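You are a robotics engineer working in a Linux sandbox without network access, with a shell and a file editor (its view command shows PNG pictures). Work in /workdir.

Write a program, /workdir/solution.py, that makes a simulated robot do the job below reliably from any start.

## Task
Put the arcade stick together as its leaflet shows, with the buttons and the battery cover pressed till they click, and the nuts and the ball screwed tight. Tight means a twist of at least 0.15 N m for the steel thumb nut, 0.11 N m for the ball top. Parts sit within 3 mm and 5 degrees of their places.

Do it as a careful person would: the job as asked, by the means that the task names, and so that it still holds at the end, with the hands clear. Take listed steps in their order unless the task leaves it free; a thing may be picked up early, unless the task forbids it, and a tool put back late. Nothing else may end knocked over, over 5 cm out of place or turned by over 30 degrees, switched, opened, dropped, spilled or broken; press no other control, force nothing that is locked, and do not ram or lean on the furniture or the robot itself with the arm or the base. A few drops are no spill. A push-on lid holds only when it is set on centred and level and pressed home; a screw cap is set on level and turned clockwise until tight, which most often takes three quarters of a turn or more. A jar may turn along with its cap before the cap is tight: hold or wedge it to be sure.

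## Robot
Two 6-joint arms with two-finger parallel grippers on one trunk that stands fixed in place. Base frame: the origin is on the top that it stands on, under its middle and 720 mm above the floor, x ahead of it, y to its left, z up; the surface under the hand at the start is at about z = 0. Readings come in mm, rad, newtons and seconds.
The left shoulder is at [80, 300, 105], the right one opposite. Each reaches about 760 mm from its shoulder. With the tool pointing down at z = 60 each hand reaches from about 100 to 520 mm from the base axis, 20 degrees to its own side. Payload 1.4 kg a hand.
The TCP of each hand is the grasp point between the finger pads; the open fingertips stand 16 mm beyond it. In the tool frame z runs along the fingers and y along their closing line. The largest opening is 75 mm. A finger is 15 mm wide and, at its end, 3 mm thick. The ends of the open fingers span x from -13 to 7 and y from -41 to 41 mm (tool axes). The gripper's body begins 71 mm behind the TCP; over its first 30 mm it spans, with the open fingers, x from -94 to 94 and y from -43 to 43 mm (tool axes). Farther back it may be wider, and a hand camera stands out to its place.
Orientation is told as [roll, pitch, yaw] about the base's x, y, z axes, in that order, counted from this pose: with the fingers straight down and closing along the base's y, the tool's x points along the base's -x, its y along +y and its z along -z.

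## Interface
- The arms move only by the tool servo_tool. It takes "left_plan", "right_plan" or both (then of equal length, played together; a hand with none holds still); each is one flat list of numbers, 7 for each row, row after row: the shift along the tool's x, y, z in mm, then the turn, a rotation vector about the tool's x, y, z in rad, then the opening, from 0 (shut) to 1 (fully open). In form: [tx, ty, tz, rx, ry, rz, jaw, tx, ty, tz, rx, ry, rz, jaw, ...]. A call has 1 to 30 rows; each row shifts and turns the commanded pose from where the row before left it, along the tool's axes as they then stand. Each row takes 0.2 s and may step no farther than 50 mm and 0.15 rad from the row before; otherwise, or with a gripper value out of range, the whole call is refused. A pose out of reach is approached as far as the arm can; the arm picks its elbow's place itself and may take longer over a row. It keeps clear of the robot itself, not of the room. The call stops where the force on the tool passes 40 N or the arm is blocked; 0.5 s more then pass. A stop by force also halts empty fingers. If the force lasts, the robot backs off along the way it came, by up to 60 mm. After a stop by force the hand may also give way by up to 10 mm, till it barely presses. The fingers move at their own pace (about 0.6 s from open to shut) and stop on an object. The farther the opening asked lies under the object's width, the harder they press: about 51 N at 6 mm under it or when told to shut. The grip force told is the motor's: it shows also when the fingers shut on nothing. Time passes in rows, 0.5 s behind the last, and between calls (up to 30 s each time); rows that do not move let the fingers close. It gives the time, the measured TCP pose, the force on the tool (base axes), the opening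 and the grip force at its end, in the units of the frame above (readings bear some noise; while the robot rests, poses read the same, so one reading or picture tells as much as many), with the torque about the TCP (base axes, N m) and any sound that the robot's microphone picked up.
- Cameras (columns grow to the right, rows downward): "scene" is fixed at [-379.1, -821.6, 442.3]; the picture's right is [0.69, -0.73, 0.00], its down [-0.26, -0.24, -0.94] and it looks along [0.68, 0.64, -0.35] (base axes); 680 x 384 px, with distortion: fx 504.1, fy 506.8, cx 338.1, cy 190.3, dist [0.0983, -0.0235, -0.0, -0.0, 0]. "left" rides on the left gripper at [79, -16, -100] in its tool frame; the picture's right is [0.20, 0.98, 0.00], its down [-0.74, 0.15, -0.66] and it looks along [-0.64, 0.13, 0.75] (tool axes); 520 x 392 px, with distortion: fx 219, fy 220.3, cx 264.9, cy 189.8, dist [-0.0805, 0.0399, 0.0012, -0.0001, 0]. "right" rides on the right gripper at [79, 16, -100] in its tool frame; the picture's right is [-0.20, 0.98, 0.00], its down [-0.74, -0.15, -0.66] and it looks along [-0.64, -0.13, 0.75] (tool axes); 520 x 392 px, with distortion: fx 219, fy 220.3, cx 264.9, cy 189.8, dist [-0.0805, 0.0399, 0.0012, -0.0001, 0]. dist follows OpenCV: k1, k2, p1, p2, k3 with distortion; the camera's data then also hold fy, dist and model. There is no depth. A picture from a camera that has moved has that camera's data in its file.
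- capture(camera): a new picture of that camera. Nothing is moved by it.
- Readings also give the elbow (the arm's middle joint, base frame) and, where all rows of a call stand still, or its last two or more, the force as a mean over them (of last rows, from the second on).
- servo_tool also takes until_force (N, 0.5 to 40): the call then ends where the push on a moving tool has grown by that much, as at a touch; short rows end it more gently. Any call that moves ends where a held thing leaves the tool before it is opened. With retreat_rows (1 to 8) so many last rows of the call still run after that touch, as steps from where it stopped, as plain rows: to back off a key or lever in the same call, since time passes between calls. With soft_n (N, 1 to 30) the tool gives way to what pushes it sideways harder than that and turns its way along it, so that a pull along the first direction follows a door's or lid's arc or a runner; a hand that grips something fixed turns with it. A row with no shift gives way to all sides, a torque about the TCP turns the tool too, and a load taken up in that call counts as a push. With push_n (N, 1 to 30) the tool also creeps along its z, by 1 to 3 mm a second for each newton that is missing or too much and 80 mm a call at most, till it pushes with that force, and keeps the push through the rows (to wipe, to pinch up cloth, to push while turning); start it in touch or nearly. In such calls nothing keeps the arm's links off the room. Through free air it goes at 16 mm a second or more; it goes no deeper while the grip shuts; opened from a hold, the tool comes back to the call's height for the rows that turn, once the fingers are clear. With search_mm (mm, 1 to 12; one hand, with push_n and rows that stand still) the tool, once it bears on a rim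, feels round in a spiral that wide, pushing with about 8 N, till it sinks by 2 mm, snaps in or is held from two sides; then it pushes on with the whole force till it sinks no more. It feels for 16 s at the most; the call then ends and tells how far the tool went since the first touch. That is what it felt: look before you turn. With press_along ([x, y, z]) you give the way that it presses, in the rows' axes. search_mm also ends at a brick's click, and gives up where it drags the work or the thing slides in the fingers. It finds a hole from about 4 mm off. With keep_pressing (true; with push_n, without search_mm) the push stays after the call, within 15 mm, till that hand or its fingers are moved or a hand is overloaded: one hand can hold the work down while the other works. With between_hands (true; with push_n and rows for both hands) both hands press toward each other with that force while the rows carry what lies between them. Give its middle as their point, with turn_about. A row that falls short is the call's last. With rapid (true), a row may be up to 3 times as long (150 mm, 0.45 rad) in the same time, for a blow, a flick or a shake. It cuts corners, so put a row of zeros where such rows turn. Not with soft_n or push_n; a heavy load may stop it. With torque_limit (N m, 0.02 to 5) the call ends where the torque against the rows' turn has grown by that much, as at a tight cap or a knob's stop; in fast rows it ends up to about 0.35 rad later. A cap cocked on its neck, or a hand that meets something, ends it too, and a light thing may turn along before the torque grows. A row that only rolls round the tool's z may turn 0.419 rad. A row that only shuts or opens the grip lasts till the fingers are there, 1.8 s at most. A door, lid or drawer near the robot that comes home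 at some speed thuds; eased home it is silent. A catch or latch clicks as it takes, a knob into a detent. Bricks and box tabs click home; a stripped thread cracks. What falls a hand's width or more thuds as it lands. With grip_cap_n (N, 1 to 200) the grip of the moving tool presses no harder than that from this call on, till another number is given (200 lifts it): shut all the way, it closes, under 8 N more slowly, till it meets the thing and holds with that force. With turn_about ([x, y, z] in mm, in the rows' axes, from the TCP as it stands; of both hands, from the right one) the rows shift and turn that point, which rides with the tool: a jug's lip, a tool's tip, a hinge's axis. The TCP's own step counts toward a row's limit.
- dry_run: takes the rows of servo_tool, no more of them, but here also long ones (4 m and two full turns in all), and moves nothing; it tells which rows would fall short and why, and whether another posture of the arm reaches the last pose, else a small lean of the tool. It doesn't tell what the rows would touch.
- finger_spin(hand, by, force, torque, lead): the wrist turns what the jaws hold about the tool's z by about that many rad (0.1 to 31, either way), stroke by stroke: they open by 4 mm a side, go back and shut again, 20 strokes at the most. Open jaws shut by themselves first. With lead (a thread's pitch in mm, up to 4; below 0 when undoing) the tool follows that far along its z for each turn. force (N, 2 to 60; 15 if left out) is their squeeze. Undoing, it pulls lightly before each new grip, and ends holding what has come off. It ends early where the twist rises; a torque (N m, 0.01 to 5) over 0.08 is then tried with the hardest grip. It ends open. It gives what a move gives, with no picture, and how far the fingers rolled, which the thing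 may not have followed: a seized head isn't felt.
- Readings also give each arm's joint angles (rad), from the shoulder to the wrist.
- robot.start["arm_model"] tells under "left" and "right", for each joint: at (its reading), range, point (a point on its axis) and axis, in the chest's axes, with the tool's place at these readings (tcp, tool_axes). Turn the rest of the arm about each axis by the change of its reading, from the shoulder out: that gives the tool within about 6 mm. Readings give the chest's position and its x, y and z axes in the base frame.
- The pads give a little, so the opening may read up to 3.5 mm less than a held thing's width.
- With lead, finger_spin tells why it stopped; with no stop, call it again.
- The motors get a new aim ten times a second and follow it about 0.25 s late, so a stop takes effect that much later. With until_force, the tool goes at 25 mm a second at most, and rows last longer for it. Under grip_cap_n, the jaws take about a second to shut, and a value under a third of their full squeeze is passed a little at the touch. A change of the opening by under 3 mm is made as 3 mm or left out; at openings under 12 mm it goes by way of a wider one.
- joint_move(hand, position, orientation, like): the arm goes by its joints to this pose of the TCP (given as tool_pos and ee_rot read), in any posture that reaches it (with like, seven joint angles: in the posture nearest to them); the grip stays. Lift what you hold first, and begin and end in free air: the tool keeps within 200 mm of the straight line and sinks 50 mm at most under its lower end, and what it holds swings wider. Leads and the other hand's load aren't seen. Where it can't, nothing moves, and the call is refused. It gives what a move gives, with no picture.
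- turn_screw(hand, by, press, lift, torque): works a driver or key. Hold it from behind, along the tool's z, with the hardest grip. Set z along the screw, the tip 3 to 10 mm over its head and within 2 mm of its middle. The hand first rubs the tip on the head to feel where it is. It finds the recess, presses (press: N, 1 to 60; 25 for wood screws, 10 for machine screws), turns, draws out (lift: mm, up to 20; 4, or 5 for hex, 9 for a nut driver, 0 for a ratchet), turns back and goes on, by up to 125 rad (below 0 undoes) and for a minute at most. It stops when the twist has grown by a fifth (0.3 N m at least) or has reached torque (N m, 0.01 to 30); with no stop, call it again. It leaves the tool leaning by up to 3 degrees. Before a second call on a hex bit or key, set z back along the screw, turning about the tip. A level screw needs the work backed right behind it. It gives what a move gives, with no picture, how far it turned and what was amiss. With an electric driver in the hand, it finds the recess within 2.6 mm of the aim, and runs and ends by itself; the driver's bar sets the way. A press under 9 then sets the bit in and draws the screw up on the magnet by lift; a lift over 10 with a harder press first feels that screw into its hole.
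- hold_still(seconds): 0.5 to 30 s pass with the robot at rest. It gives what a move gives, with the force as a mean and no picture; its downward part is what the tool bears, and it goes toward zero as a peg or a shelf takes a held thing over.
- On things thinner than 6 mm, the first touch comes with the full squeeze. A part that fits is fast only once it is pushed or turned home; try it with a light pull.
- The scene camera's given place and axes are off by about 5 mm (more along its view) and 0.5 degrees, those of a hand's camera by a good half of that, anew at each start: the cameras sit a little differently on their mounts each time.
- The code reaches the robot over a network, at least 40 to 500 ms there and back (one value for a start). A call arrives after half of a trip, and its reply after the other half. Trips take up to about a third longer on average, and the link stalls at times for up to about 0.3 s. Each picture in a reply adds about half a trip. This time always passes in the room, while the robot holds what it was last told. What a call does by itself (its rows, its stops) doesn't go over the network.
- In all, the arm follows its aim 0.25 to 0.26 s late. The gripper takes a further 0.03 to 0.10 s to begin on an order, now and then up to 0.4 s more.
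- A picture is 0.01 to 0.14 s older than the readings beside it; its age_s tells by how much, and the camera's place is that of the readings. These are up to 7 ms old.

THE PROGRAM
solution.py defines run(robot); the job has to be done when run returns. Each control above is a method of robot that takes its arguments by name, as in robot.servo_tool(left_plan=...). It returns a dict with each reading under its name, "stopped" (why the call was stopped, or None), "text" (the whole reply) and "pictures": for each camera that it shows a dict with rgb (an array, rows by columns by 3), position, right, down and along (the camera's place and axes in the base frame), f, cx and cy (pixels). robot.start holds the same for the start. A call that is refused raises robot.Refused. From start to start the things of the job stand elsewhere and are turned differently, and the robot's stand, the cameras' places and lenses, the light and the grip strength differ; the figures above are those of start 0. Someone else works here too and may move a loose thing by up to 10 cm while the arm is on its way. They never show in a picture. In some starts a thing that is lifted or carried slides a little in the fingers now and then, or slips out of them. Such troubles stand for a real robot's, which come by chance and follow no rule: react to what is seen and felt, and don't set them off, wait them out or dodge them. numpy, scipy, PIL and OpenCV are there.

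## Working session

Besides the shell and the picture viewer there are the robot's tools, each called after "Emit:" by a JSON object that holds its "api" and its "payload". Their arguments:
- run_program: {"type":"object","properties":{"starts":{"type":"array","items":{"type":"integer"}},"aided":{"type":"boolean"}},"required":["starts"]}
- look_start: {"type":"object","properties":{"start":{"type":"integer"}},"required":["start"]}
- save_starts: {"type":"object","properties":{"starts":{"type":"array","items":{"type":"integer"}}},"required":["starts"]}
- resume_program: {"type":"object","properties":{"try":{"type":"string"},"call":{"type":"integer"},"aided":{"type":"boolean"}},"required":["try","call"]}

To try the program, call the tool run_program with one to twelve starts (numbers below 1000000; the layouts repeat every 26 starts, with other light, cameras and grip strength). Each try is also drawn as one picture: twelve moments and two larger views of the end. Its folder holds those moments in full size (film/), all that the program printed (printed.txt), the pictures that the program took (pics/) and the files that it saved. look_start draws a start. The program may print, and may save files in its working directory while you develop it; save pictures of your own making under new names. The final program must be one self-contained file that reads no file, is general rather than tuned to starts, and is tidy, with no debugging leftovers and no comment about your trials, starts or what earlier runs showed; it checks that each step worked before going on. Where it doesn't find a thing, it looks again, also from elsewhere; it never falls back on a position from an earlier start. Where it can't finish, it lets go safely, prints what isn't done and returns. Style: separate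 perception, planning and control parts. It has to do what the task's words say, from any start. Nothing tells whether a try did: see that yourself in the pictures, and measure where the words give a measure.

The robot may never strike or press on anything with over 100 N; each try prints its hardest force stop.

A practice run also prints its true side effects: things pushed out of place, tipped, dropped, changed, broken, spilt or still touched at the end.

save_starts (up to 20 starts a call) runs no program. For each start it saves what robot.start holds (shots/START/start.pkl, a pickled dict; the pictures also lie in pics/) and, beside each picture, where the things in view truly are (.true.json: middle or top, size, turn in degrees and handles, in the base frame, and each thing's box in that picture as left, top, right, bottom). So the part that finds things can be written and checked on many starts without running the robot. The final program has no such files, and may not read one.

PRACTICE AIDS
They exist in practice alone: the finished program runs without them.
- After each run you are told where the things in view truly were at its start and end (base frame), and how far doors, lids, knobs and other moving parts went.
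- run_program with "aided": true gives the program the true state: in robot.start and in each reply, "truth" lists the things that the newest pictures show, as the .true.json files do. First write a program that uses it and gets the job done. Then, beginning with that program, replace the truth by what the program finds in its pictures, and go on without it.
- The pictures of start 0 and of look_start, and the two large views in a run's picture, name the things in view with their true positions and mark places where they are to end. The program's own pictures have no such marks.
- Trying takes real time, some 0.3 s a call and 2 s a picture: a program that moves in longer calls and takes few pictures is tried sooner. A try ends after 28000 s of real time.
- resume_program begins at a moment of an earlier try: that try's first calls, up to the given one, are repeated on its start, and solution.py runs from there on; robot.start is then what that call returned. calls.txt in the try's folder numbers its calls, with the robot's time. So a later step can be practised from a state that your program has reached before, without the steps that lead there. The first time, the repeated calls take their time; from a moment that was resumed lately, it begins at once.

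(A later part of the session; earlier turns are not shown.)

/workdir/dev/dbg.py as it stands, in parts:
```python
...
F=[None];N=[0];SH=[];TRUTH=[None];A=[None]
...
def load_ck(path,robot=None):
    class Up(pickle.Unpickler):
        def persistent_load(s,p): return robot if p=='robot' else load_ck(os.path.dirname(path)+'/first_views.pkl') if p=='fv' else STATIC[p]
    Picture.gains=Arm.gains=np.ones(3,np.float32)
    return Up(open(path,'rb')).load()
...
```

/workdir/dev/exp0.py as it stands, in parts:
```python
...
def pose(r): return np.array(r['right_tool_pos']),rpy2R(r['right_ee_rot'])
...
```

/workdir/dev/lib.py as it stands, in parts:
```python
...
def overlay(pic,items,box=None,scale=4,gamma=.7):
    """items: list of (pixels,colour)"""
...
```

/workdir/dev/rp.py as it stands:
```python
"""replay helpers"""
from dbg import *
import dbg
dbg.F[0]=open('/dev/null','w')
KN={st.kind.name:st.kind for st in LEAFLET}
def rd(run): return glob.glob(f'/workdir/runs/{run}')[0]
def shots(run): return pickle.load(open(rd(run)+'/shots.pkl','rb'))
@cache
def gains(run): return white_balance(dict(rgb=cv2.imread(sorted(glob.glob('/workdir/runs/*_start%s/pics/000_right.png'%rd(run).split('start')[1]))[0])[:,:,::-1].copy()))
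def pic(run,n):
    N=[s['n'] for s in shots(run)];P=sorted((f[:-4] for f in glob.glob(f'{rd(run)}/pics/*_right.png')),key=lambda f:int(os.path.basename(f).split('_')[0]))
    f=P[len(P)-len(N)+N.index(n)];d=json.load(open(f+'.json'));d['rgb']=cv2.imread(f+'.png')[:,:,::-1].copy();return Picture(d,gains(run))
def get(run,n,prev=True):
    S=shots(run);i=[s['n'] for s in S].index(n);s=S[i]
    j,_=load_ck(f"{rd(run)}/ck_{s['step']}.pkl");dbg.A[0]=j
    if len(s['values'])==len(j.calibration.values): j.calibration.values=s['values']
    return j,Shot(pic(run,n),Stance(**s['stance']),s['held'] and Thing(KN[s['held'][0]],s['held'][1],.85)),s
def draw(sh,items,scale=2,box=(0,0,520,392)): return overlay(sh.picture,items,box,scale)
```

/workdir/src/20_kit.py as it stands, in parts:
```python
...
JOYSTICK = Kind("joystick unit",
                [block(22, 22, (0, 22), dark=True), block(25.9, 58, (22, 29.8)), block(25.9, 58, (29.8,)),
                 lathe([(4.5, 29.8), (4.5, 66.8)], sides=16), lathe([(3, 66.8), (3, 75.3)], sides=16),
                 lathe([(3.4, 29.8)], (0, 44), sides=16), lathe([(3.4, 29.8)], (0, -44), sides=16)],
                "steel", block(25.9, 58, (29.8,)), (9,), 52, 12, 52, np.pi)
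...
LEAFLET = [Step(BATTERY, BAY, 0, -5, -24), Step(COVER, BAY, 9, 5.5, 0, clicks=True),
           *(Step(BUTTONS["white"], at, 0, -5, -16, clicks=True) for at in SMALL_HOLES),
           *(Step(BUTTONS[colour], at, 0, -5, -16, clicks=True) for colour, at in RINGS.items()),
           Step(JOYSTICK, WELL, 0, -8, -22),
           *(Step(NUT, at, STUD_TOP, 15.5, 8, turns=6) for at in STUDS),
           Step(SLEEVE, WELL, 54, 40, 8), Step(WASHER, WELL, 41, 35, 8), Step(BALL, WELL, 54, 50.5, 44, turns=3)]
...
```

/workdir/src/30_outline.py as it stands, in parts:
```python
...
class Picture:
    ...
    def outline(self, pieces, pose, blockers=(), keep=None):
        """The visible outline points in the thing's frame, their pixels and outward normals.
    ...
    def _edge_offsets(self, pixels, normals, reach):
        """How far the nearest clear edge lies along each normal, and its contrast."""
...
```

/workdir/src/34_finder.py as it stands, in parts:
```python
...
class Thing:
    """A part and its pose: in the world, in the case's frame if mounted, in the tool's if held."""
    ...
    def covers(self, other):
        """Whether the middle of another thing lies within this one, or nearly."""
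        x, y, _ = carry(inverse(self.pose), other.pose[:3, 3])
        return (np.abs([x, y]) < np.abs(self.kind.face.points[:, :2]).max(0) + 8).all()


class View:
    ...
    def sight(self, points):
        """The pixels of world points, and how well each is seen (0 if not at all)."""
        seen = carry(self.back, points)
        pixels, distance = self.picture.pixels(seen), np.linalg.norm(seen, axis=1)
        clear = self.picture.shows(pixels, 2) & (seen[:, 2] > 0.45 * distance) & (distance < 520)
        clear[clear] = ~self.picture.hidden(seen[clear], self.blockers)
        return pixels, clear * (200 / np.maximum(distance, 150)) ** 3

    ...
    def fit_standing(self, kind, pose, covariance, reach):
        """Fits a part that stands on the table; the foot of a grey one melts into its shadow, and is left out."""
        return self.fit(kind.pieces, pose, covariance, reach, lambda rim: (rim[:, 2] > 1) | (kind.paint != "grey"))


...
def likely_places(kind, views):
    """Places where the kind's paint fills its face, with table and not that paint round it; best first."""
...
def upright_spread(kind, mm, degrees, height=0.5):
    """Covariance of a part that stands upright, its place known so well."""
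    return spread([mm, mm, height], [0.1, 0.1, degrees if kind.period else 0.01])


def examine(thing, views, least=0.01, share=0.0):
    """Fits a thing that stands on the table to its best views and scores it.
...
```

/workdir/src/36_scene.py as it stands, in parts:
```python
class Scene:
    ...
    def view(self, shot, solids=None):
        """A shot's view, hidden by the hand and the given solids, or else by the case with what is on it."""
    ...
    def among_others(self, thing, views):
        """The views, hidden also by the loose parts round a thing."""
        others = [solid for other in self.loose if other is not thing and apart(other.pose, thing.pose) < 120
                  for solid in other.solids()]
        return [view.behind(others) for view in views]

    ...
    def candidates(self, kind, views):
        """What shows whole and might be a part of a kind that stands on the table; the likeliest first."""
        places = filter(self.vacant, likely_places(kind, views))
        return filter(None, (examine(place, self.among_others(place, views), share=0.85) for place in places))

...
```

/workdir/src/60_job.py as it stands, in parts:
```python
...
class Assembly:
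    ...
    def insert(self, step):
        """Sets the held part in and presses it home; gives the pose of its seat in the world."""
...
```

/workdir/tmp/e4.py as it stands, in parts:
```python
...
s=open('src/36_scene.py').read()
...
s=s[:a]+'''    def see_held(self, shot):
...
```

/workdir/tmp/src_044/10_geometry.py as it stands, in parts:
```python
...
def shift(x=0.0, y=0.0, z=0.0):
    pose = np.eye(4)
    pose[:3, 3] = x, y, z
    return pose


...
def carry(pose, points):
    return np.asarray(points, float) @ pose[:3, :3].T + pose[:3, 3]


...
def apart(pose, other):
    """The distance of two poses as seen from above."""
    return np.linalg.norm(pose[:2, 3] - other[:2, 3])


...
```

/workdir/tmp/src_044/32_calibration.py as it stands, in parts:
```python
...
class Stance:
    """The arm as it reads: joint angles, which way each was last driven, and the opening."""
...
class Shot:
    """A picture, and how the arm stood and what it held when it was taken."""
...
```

View /workdir/tmp/o.png

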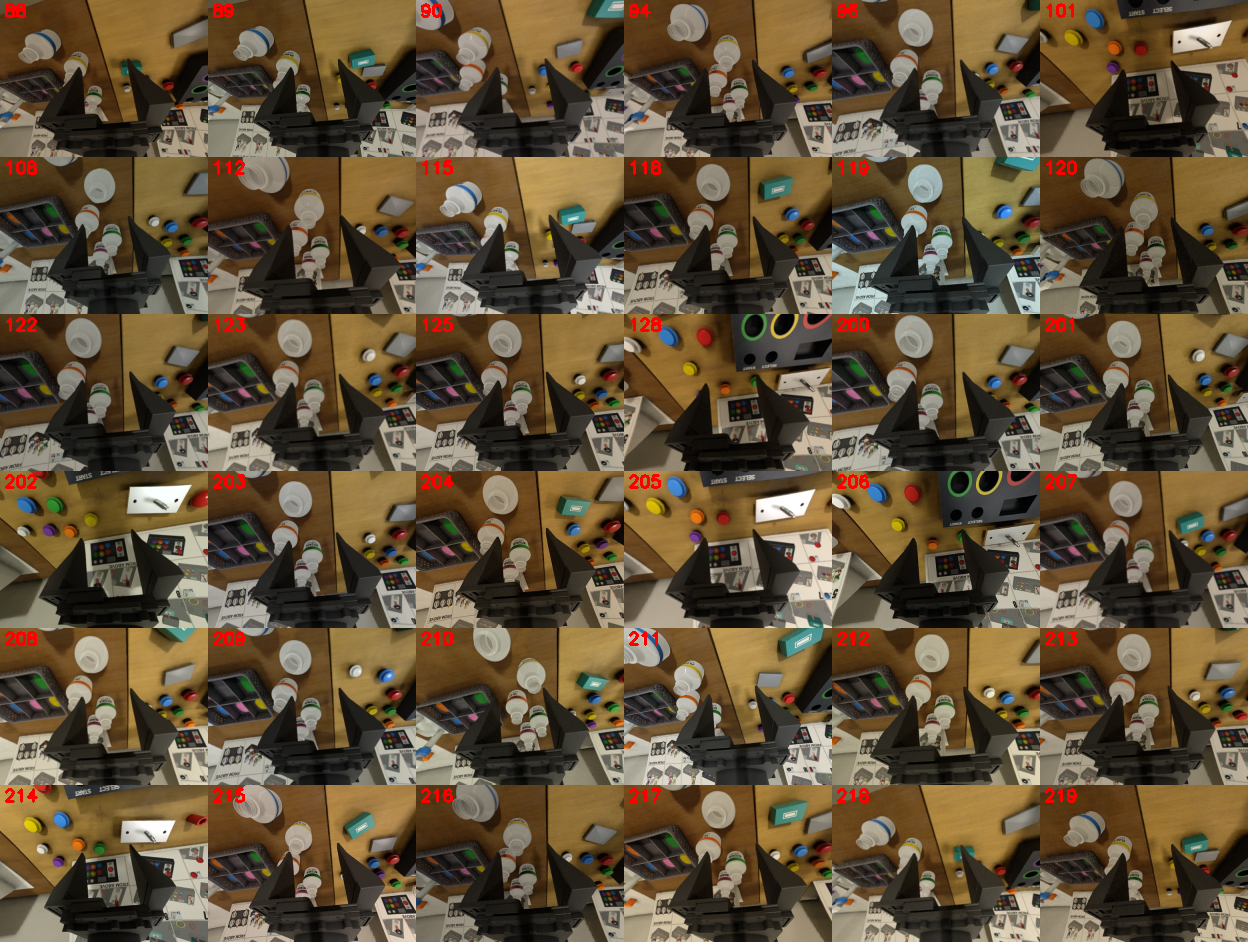

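```bash
cd /workdir; cat > dev/t50.py <<'E'
import sys;sys.path.insert(0,'/workdir/dev')
from rp import *
run=sys.argv[1];d='/workdir/runs/'+run
S=shots(run)[:18];j,_=load_ck(d+'/ck_0.pkl');dbg.A[0]=j
sh=[Shot(pic(run,s['n']),Stance(**s['stance'])) for s in S]
views=[j.scene.view(s) for s in sh]
j.scene.loose=[t for t in j.scene.loose if t.kind is not JOYSTICK]
p=likely_places(JOYSTICK,views)[0];V=j.scene.among_others(p,views)
e=examine(p,V,share=.85);kind=JOYSTICK;pose=e.pose
probes = np.vstack([kind.face.points[::max(1, len(kind.face.points) // 8)], [0, 0, kind.height]])
sights = [view.sight(carry(pose, probes))[1] for view in V]
shown = np.mean(np.array(sights) > 0, 1)
merits = np.mean(sights, 1) * shown ** 2 * (shown >= .85)
ims=[]
for i in np.argsort(-merits)[:4]:
    v=V[i];f=v.fit_standing(kind,pose,upright_spread(kind,1,1.5),2.)
    pts,px,n=v.picture.outline(kind.pieces,v.back@f.pose,v.blockers)
    off,con=v.picture._edge_offsets(px,n,1.5);ok=(abs(off)<.8)&(con>2.8)
    print(i,merits[i],f.seen,f.support,ok.mean())
    im=overlay(v.picture,[(px[ok],(0,255,0)),(px[~ok&(con>2.8)],(0,0,255)),(px[con<=2.8],(255,0,0))],None,8,.8);ims.append(cv2.resize(im,(600,600)))
cv2.imwrite('/workdir/tmp/o.png',np.vstack([np.hstack(ims[:2]),np.hstack(ims[2:])]))
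E
cd dev; OMP_NUM_THREADS=1 python t50.py 052_start272; cd ..; for d in runs/052_start* runs/045_start* runs/037_start*; do echo $d $(grep -m1 "stock" $d/debug.txt | tr ';' '\n' | tail -4 | sed 's/\[.*\]//;s/NEW//' | tr '\n' ';') "|" $(grep -m1 "stock" $d/debug.txt | tr ';' '\n' | grep joystick | sed 's/.*\]//'); done
```

```text
17 0.773173072528453 392 0.6403061224489796 0.6410256410256411
13 0.6517167318650929 331 0.6918429003021148 0.6918429003021148
5 0.4889194876746821 295 0.752542372881356 0.7491525423728813
6 0.32744192311331066 276 0.8731884057971014 0.8731884057971014
runs/052_start119 orange button 0.90; red button 0.88; green button 0.88;; | 0.91
runs/052_start120 joystick unit 0.90; red button 0.83; orange button 0.78;; | 0.90
runs/052_start211 joystick unit 0.89; red button 0.86; orange button 0.86;; | 0.89
runs/052_start245 yellow button 0.92; thumb nut 0.91; red button 0.87;; | 0.95
runs/052_start249 red button 0.91; ball top 0.91; joystick unit 0.90;; | 0.90
runs/052_start263 dust washer 0.89; joystick unit 0.87; red button 0.87;; | 0.87
runs/052_start265 thumb nut 0.95; joystick unit 0.92; red button 0.88;; | 0.92
runs/052_start266 red button 0.90; joystick unit 0.88; green button 0.81;; | 0.88
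runs/052_start272 ball top 0.84; red button 0.78; shaft sleeve 0.75;; |
runs/052_start299 blue button 0.89; red button 0.88; green button 0.86;; | 0.92
runs/052_start300 yellow button 0.88; green button 0.87; joystick unit 0.86;; | 0.86
runs/052_start317 joystick unit 0.92; yellow button 0.90; red button 0.85;; | 0.92
runs/045_start108 green button 0.93; joystick unit 0.87; red button 0.86;; | 0.87
runs/045_start112 orange button 0.95; green button 0.90; joystick unit 0.90;; | 0.90
runs/045_start115 ball top 0.93; red button 0.90; battery pack 0.90;; | 0.95
runs/045_start118 green button 0.92; joystick unit 0.88; red button 0.86;; | 0.88
runs/045_start119 orange button 0.90; red button 0.89; green button 0.87;; | 0.91
runs/045_start120 joystick unit 0.89; orange button 0.88; red button 0.85;; | 0.89
runs/045_start122 orange button 0.91; red button 0.87; joystick unit 0.76;; | 0.76
runs/045_start123 red button 0.85; shaft sleeve 0.84; joystick unit 0.75;; | 0.75
runs/045_start125 battery pack 0.92; red button 0.88; joystick unit 0.88;; | 0.88
runs/045_start128 shaft sleeve 0.86; green button 0.86; joystick unit 0.84;; | 0.84
runs/037_start52 shaft sleeve 0.89; battery pack 0.84; joystick unit 0.79;; | 0.79
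runs/037_start54 yellow button 0.94; green button 0.90; joystick unit 0.87;; | 0.87
runs/037_start56 green button 0.94; red button 0.89; joystick unit 0.89;; | 0.89
runs/037_start60 green button 0.91; joystick unit 0.90; ball top 0.86;; | 0.90
runs/037_start65 joystick unit 0.89; green button 0.86; red button 0.80;; | 0.89
runs/037_start66 green button 0.92; red button 0.91; joystick unit 0.90;; | 0.90
runs/037_start67 green button 0.92; red button 0.91; joystick unit 0.89;; | 0.89
runs/037_start69 red button 0.91; joystick unit 0.91; orange button 0.86;; | 0.91
runs/037_start71 joystick unit 0.89; red button 0.88; green button 0.85;; | 0.89
runs/037_start72 red button 0.90; yellow button 0.90; joystick unit 0.89;; | 0.89
runs/037_start73 red button 0.90; joystick unit 0.89; battery pack 0.89;; | 0.89
runs/037_start74 yellow button 0.93; joystick unit 0.88; red button 0.83;; | 0.88
```

View /workdir/tmp/o.png

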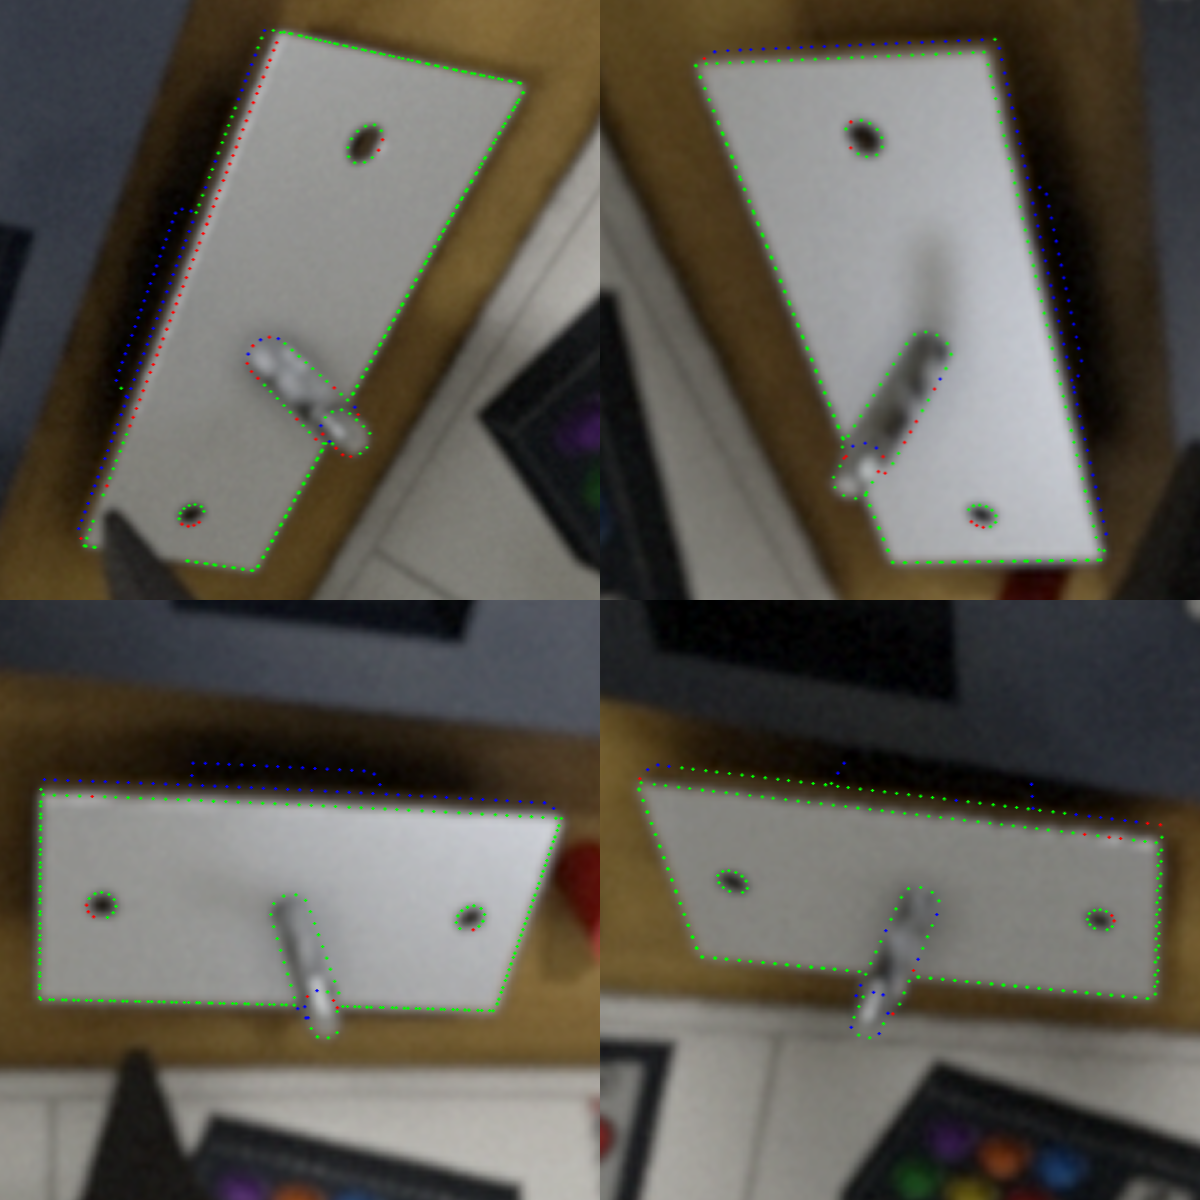

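```bash
cd /workdir; ls -d runs/*/ | sed 's/_start.*//' | sort | uniq -c | tail -24 | tr '\n' ' '; cat > dev/t51.py <<'E'
"""true / false candidate scores over recorded surveys"""
import sys;sys.path.insert(0,'/workdir/dev')
from rp import *
out=[];done=set()
D=sorted(sum((glob.glob('/workdir/runs/'+p) for p in sys.argv[3:]),[]))
part=int(sys.argv[2])
for d in D[part::2]:
    if not os.path.exists(d+'/shots.pkl') or not os.path.exists(d+'/ck_0.pkl'): continue
    run=os.path.basename(d);S=shots(run)[:18];j,_=load_ck(d+'/ck_0.pkl');dbg.A[0]=j;old=list(j.scene.loose);j.scene.loose=[];j.scene.clutter=np.zeros((0,3))
    if run=='052_start272': old.append(Thing(JOYSTICK,shift(420,-182)))
    views=[j.scene.view(Shot(pic(run,s['n']),Stance(**s['stance']))) for s in S]
    for kind,count in Counter(st.kind for st in LEAFLET).items():
        for t in islice(j.scene.candidates(kind,views),count+4):
            on=[u.kind.name for u in old if u.covers(t)]
            true=any(u.kind is kind and apart(u.pose,t.pose)<4 for u in old)
            out.append((run,kind.name,t.pose[:2,3].round(),t.score,true,on))
pickle.dump(out,open(f'/workdir/tmp/{sys.argv[1]}_{part}.pkl','wb'))
E
cat > dev/t52.py <<'E'
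import pickle,sys,numpy as np
R=sum((pickle.load(open(f'/workdir/tmp/{sys.argv[1]}_{p}.pkl','rb')) for p in (0,1)),[])
print(len({r[0] for r in R}),'runs')
for k in dict.fromkeys(r[1] for r in R):
    T=sorted((r for r in R if r[1]==k and r[4]),key=lambda r:r[3]);F=sorted((r for r in R if r[1]==k and not r[4] and not r[5]),key=lambda r:-r[3]);O=sorted((r for r in R if r[1]==k and not r[4] and r[5]),key=lambda r:-r[3])
    print(f'{k:14s} n{len(T)} med {np.median([r[3] for r in T]):.2f} low',*[f'{r[3]:.2f}({r[0].split("start")[1]})' for r in T[:4]],'| free false',*[f'{r[3]:.2f}@{r[2][0]:.0f},{r[2][1]:.0f}' for r in F[:4]],'| on other',*[f'{r[3]:.2f}{r[5][0][:6]}' for r in O[:2]])
E
cd dev; export OMP_NUM_THREADS=1; time (python t51.py a 0 '052_*' '045_*' '037_*' '034_*' & python t51.py a 1 '052_*' '045_*' '037_*' '034_*'; wait); python t52.py a
```

```text
      1 runs/023       1 runs/024       1 runs/025      12 runs/026       3 runs/027       1 runs/028       1 runs/029      12 runs/030       1 runs/031       8 runs/032       1 runs/033       1 runs/034      12 runs/035       6 runs/036      12 runs/037      12 runs/038       2 runs/039       2 runs/040      10 runs/041       1 runs/042       1 runs/043       1 runs/044      10 runs/045      12 runs/052 34 runs
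battery pack   n35 med 0.97 low 0.83(52) 0.86(123) 0.88(128) 0.90(115) | free false | on other 0.31batter
battery cover  n34 med 0.98 low 0.89(272) 0.93(118) 0.93(74) 0.95(300) | free false 0.72@480,-143 0.71@28,13 0.69@495,-157 0.68@412,165 | on other 0.94joysti 0.70joysti
white button   n68 med 0.99 low 0.95(299) 0.95(211) 0.95(56) 0.96(72) | free false 0.52@316,-570 0.51@397,164 0.51@316,160 0.51@326,173 | on other 0.54thumb  0.53thumb 
green button   n34 med 0.92 low 0.81(266) 0.85(71) 0.86(299) 0.86(128) | free false 0.44@339,-573 0.38@316,-580 0.36@327,-574 0.34@586,-318 | on other
yellow button  n34 med 0.94 low 0.88(300) 0.89(272) 0.90(123) 0.90(72) | free false 0.42@173,-579 0.27@192,-598 0.26@183,-597 0.17@185,-592 | on other
red button     n34 med 0.88 low 0.78(272) 0.80(65) 0.83(74) 0.83(120) | free false 0.65@434,159 0.62@411,155 0.61@421,156 0.59@415,161 | on other 0.84ball t 0.84ball t
purple button  n34 med 0.97 low 0.92(65) 0.94(300) 0.94(74) 0.94(317) | free false 0.35@574,-368 | on other
orange button  n34 med 0.94 low 0.78(120) 0.86(211) 0.86(69) 0.88(120) | free false | on other
blue button    n34 med 0.98 low 0.89(299) 0.92(65) 0.94(72) 0.95(266) | free false 0.54@576,-337 | on other
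joystick unit  n34 med 0.89 low 0.73(272) 0.75(123) 0.76(122) 0.79(52) | free false 0.48@490,-127 0.46@480,-121 0.46@489,-124 0.45@500,-85 | on other 0.45joysti 0.43joysti
thumb nut      n68 med 0.97 low 0.90(272) 0.90(123) 0.91(245) 0.92(272) | free false 0.51@485,-8 0.40@12,-570 0.37@1,-563 0.36@63,-572 | on other 0.57white  0.54white 
shaft sleeve   n34 med 0.97 low 0.75(272) 0.84(123) 0.86(128) 0.89(52) | free false 0.54@583,-278 0.44@426,157 0.42@421,158 0.40@532,-316 | on other 0.49ball t 0.47ball t
dust washer    n34 med 0.98 low 0.89(263) 0.92(128) 0.92(211) 0.93(123) | free false 0.47@337,-588 0.46@531,-181 0.43@662,-318 0.42@195,-587 | on other 0.40batter 0.35batter
ball top       n34 med 0.99 low 0.84(272) 0.86(60) 0.91(249) 0.92(123) | free false 0.41@431,157 0.37@403,163 0.36@430,168 | on other 0.85red bu 0.84red bu
real	4m38.357s
user	8m20.933s
sys	0m1.800s
```

```bash
cd /workdir; for d in runs/052_start*; do echo $d grasped $(grep grasped $d/debug.txt | awk '{print $NF}' | tr '\n' ' ') "| caseNone" $(grep -c "case None" $d/debug.txt) of $(grep -c "  case " $d/debug.txt) "| places" $(grep "  case " $d/debug.txt | tail -1 | awk '{print $NF}') "| miss" $(grep -c "feel_in False" $d/debug.txt) "| mounted" $(grep "  mounted" $d/debug.txt | awk '{print $NF}' | sort | head -1); done
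cat > dev/t53.py <<'E'
"""where the outline of a standing part lacks support"""
import sys;sys.path.insert(0,'/workdir/dev')
from rp import *
rows=[]
for arg in sys.argv[1:]:
    run,name=arg.split(':');d='/workdir/runs/'+run
    S=shots(run)[:18];j,_=load_ck(d+'/ck_0.pkl');dbg.A[0]=j
    V=[j.scene.view(Shot(pic(run,s['n']),Stance(**s['stance']))) for s in S]
    e=next(t for t in j.scene.loose if name in t.kind.name);kind,pose=e.kind,e.pose
    probes = np.vstack([kind.face.points[::max(1, len(kind.face.points) // 8)], [0, 0, kind.height]])
    sights = [view.sight(carry(pose, probes))[1] for view in V]
    shown = np.mean(np.array(sights) > 0, 1)
    merits = np.mean(sights, 1) * shown ** 2 * (shown >= .85)
    ims=[]
    for i in np.argsort(-merits)[:4]:
        v=V[i];f=v.fit_standing(kind,pose,upright_spread(kind,1,1.5),2.)
        pts,px,n=v.picture.outline(kind.pieces,v.back@f.pose,v.blockers)
        off,con=v.picture._edge_offsets(px,n,1.5);ok=(abs(off)<.8)&(con>2.8)
        im=overlay(v.picture,[(px[ok],(0,255,0)),(px[~ok&(con>2.8)],(0,0,255)),(px[con<=2.8],(255,0,0))],None,4,.8);im=cv2.resize(im,(300,300));cv2.putText(im,'%.2f'%f.support,(5,20),0,.6,(255,255,255));ims.append(im)
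    rows.append(np.hstack(ims))
cv2.imwrite('/workdir/tmp/o.png',np.vstack(rows))
E
cd dev; OMP_NUM_THREADS=1 python t53.py 052_start272:sleeve 052_start272:red 052_start120:orange 045_start123:joy
```

```text
runs/052_start119 grasped 0.91 0.97 1.00 1.00 0.96 1.00 1.00 1.00 0.98 0.98 0.92 0.93 0.97 0.80 0.92 0.81 | caseNone 5 of 58 | places 1 | miss 4 | mounted 0.97
runs/052_start120 grasped 0.94 0.95 1.00 1.00 1.00 0.96 0.89 1.00 0.82 1.00 0.88 0.94 0.87 0.81 0.82 0.80 | caseNone 3 of 62 | places 1 | miss 9 | mounted 0.96
runs/052_start211 grasped 0.92 0.98 1.00 1.00 0.95 0.93 0.93 1.00 0.90 1.00 0.93 0.86 0.98 0.82 0.88 0.94 | caseNone 4 of 69 | places 1 | miss 15 | mounted 0.95
runs/052_start245 grasped 0.92 0.86 1.00 1.00 0.89 0.96 1.00 1.00 0.98 1.00 0.87 0.93 0.75 0.77 0.88 0.72 | caseNone 4 of 55 | places 1 | miss 1 | mounted 0.93
runs/052_start249 grasped 0.94 0.95 1.00 1.00 0.93 0.98 0.93 0.91 1.00 1.00 0.98 0.91 0.89 0.92 0.84 0.92 0.86 | caseNone 6 of 64 | places 1 | miss 0 | mounted 0.96
runs/052_start263 grasped 0.85 0.98 1.00 1.00 0.88 0.95 0.91 1.00 0.83 1.00 0.91 0.83 0.93 0.86 0.85 0.91 | caseNone 4 of 54 | places 1 | miss 0 | mounted 0.95
runs/052_start265 grasped 0.93 0.97 1.00 1.00 1.00 0.94 0.93 1.00 1.00 0.98 0.69 0.84 0.92 0.66 0.83 0.72 | caseNone 5 of 55 | places 1 | miss 1 | mounted 0.95
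runs/052_start266 grasped 0.92 1.00 1.00 1.00 0.79 0.98 0.85 1.00 0.98 1.00 0.95 0.93 0.57 0.67 0.89 0.98 | caseNone 5 of 55 | places 1 | miss 1 | mounted 0.94
runs/052_start272 grasped 0.94 0.97 0.84 0.97 1.00 0.79 0.96 0.76 0.94 0.95 0.98 | caseNone 4 of 109 | places 1 | miss 7 | mounted
runs/052_start299 grasped 0.94 0.90 1.00 1.00 0.89 1.00 0.89 1.00 0.98 0.77 0.90 0.92 0.00 0.74 0.89 0.98 0.93 | caseNone 6 of 65 | places 1 | miss 11 | mounted 0.97
runs/052_start300 grasped 0.94 0.97 1.00 1.00 0.95 0.98 0.98 1.00 0.98 1.00 0.97 0.96 0.83 0.86 0.79 0.96 | caseNone 4 of 57 | places 1 | miss 3 | mounted 0.92
runs/052_start317 grasped 0.94 0.98 1.00 1.00 1.00 1.00 1.00 1.00 1.00 1.00 0.73 0.82 0.90 0.83 0.80 0.78 | caseNone 5 of 54 | places 1 | miss 0 | mounted 0.95
```

View /workdir/tmp/o.png

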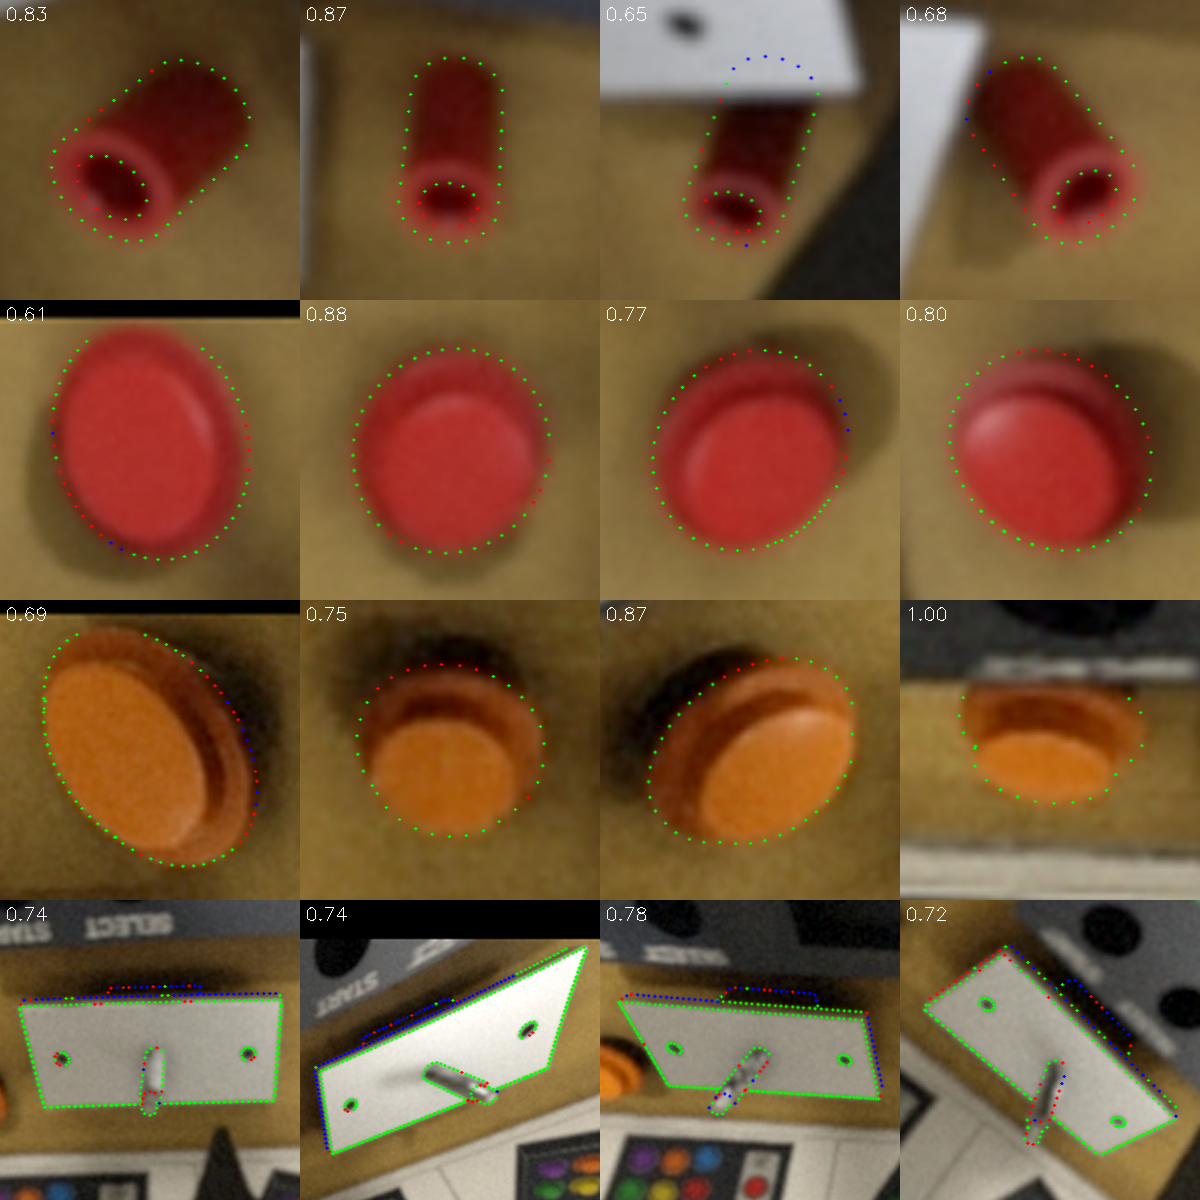

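```bash
cd /workdir; for s in 211 299 120 272 119 300; do echo "== $s"; awk '/^===/{n=$3" "$4} /feel_in False/{c[n]++} /TROUBLE|SETDOWN|DRAG/{print n": "$0} END{for(k in c) print k, c[k]}' runs/052_start$s/debug.txt | grep -v "joystick unit.*TROUBLE" | cut -c1-150; done; grep -n -B14 -A28 "grasped.* 0.00$" runs/052_start299/debug.txt | cut -c1-230
```

```text
== 211
battery cover 13
dust washer 1
white button 1
== 299
ball top:   SETDOWN [288.4  64.6   0. ] yaw 0.1 tilt 0.0
battery cover 11
== 120
battery cover 7
dust washer 2
== 272
battery pack:   SETDOWN [ 188.4 -536.     0. ] yaw 90.3 tilt 0.0
battery cover 7
== 119
battery cover 2
ball top 1
thumb nut 1
== 300
battery cover 1
ball top 1
orange button 1
805-  grasp at [406.  20.] roll 48 lean 16 clear 13 strain 0.0 r 469 foot inf skew 0 off [0. 0.] 
806-    #820 t1285 n6 tcp [404.   18.4  27.4] y90 F [3.9 3.8 1.1] Mz -0.04 w 35.3 g 0.1  
807-  shot #823
808-  stock 4 / 4 thumb nut d [0. 0.];
809-    #824 t1290 n1 tcp [403.7  17.3  24.4] y90 F [1.7 1.8 0. ] Mz 0.0 w 35.3 g 0.0  
810-    #826 t1292 n1 tcp [404.7  16.9  27.3] y90 F [ 0.5  0.6 -0.4] Mz 0.0 w 35.3 g 0.0  
811-  settled 1.1 1.0
812-    #828 t1295 n2 tcp [406.6  18.3  20.7] y90 F [0.4 0.6 1.1] Mz 0.0 w 35.3 g 0.0  
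813-    #830 t1298 n2 tcp [405.   16.8  17.7] y90 F [1.8 2.2 0.3] Mz 0.06 w 35.3 g 0.1  
814-    #832 t1300 n1 tcp [405.8  19.4  15.8] y90 F [-4.5 -3.8 -0.8] Mz 0.02 w 35.3 g 0.0  
815-    #834 t1302 n1 tcp [405.7  17.7  14.3] y90 F [5.4 3.8 0.4] Mz 0.0 w 35.3 g 0.0  
816-  settled 0.7 -2.0
817-    #837 t1306 n1 tcp [404.7  17.8  14.3] y90 F [0.  0.5 0.2] Mz 0.02 w 22.0 g 35.6 {'grip_cap_n': 40.0} 
818-  shot #839
819:  grasped [ 1.46 -0.36 14.4 ] axis [-15.8   0. ] 0.00
820-    #840 t1310 n3 tcp [403.9  17.4  25.1] y90 F [-0.4  0.4 -1.4] Mz 0.0 w 22.0 g 35.2  
821-    #842 t1315 n15 tcp [373.1 -66.5 147.9] y30 F [2.6 0.8 1.3] Mz 0.02 w 22.0 g 35.1 part [-2.4 -0.5 87.6]  
822-  shot #844
823-  case [ 0.28 -0.02 -0.08 -0.01  0.03 -0.24] places 1
824-  held same
825-    #845 t1319 n4 tcp [374.8 -67.4  88.2] y29 F [1.3 1.6 0.9] Mz -0.01 w 22.0 g 35.2 part [-1.4  1.3 28. ]  
826-  shot #847
827-  case [-0.17 -0.48 -0.32 -0.07  0.1  -0.11] places 1
828-  held same
829-    #848 t1323 n1 tcp [373.2 -68.   83.1] y29 F [ 0.   0.4 -0.3] Mz -0.01 w 22.0 g 35.1 part [-0.7 -0.4 22.8]  
830-  settled 0.2 0.1
831-    #850 t1326 n4 tcp [373.4 -69.2  72.5] y29 F [1.3 0.2 1.1] Mz -0.05 w 22.0 g 35.4 part [ 0.4 -0.2 12.2]  
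832-  feel_in True
833-CHECKPOINT ck_12s call 850
834-    #851 t1327 n3 tcp [373.6 -69.4  72.2] y29 F [0.1 0.  3.2] Mz 0.01 w 22.0 g 34.8 part [ 0.6  0.1 12. ]  
835-    #852 t1328 n1 tcp [373.9 -69.5  72.4] y29 F [-2.3 -1.3 -2.1] Mz 0.04 w 22.0 g 35.0  
836-    #853 t1330 n1 tcp [373.7 -69.7  72.3] y29 F [ 0.3  1.  -0.3] Mz 0.0 w 29.9 g 0.0  
837-  stroke 210
838-    #854 t1334 n16 tcp [376.7 -71.2  69.4] y126 F [ 2.4  1.9 -0.1] Mz 0.0 w 29.9 g 0.1  
839-    #856 t1336 n1 tcp [376.7 -70.1  67. ] y127 F [1.2 0.6 0.1] Mz -0.01 w 29.9 g 0.1  
840-    #858 t1338 n1 tcp [375.  -69.7  67.3] y127 F [-0.9 -0.6 -0.8] Mz 0.0 w 29.9 g 0.1  
841-    #860 t1341 n1 tcp [376.7 -68.   69.1] y127 F [ 0.2  1.  -0.3] Mz -0.01 w 29.9 g 0.0  
842-  settled 1.3 0.6
843-    #862 t1344 n1 tcp [376.  -67.7  69.3] y127 F [ 0.4 -0.1 -0.4] Mz 0.01 w 22.0 g 19.9 {'grip_cap_n': 25.0} 
844-    #863 t1352 n29 tcp [375.6 -66.2  68.7] y-82 F [4.  2.5 0.7] Mz 0.05 w 21.6 g 23.5 {'torque_limit': 0.12} 
845-    #864 t1353 n1 tcp [375.4 -66.1  68.4] y-82 F [ 0.7 -1.  -0.2] Mz 0.02 w 21.6 g 22.8  
846-    #865 t1354 n1 tcp [375.4 -65.9  68.4] y-82 F [0.4 0.7 0. ] Mz -0.01 w 29.5 g 0.0  
847-    #866 t1361 n29 tcp [375.1 -70.7  69.1] y127 F [1.5 2.8 0.7] Mz -0.04 w 29.5 g 0.1  
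```

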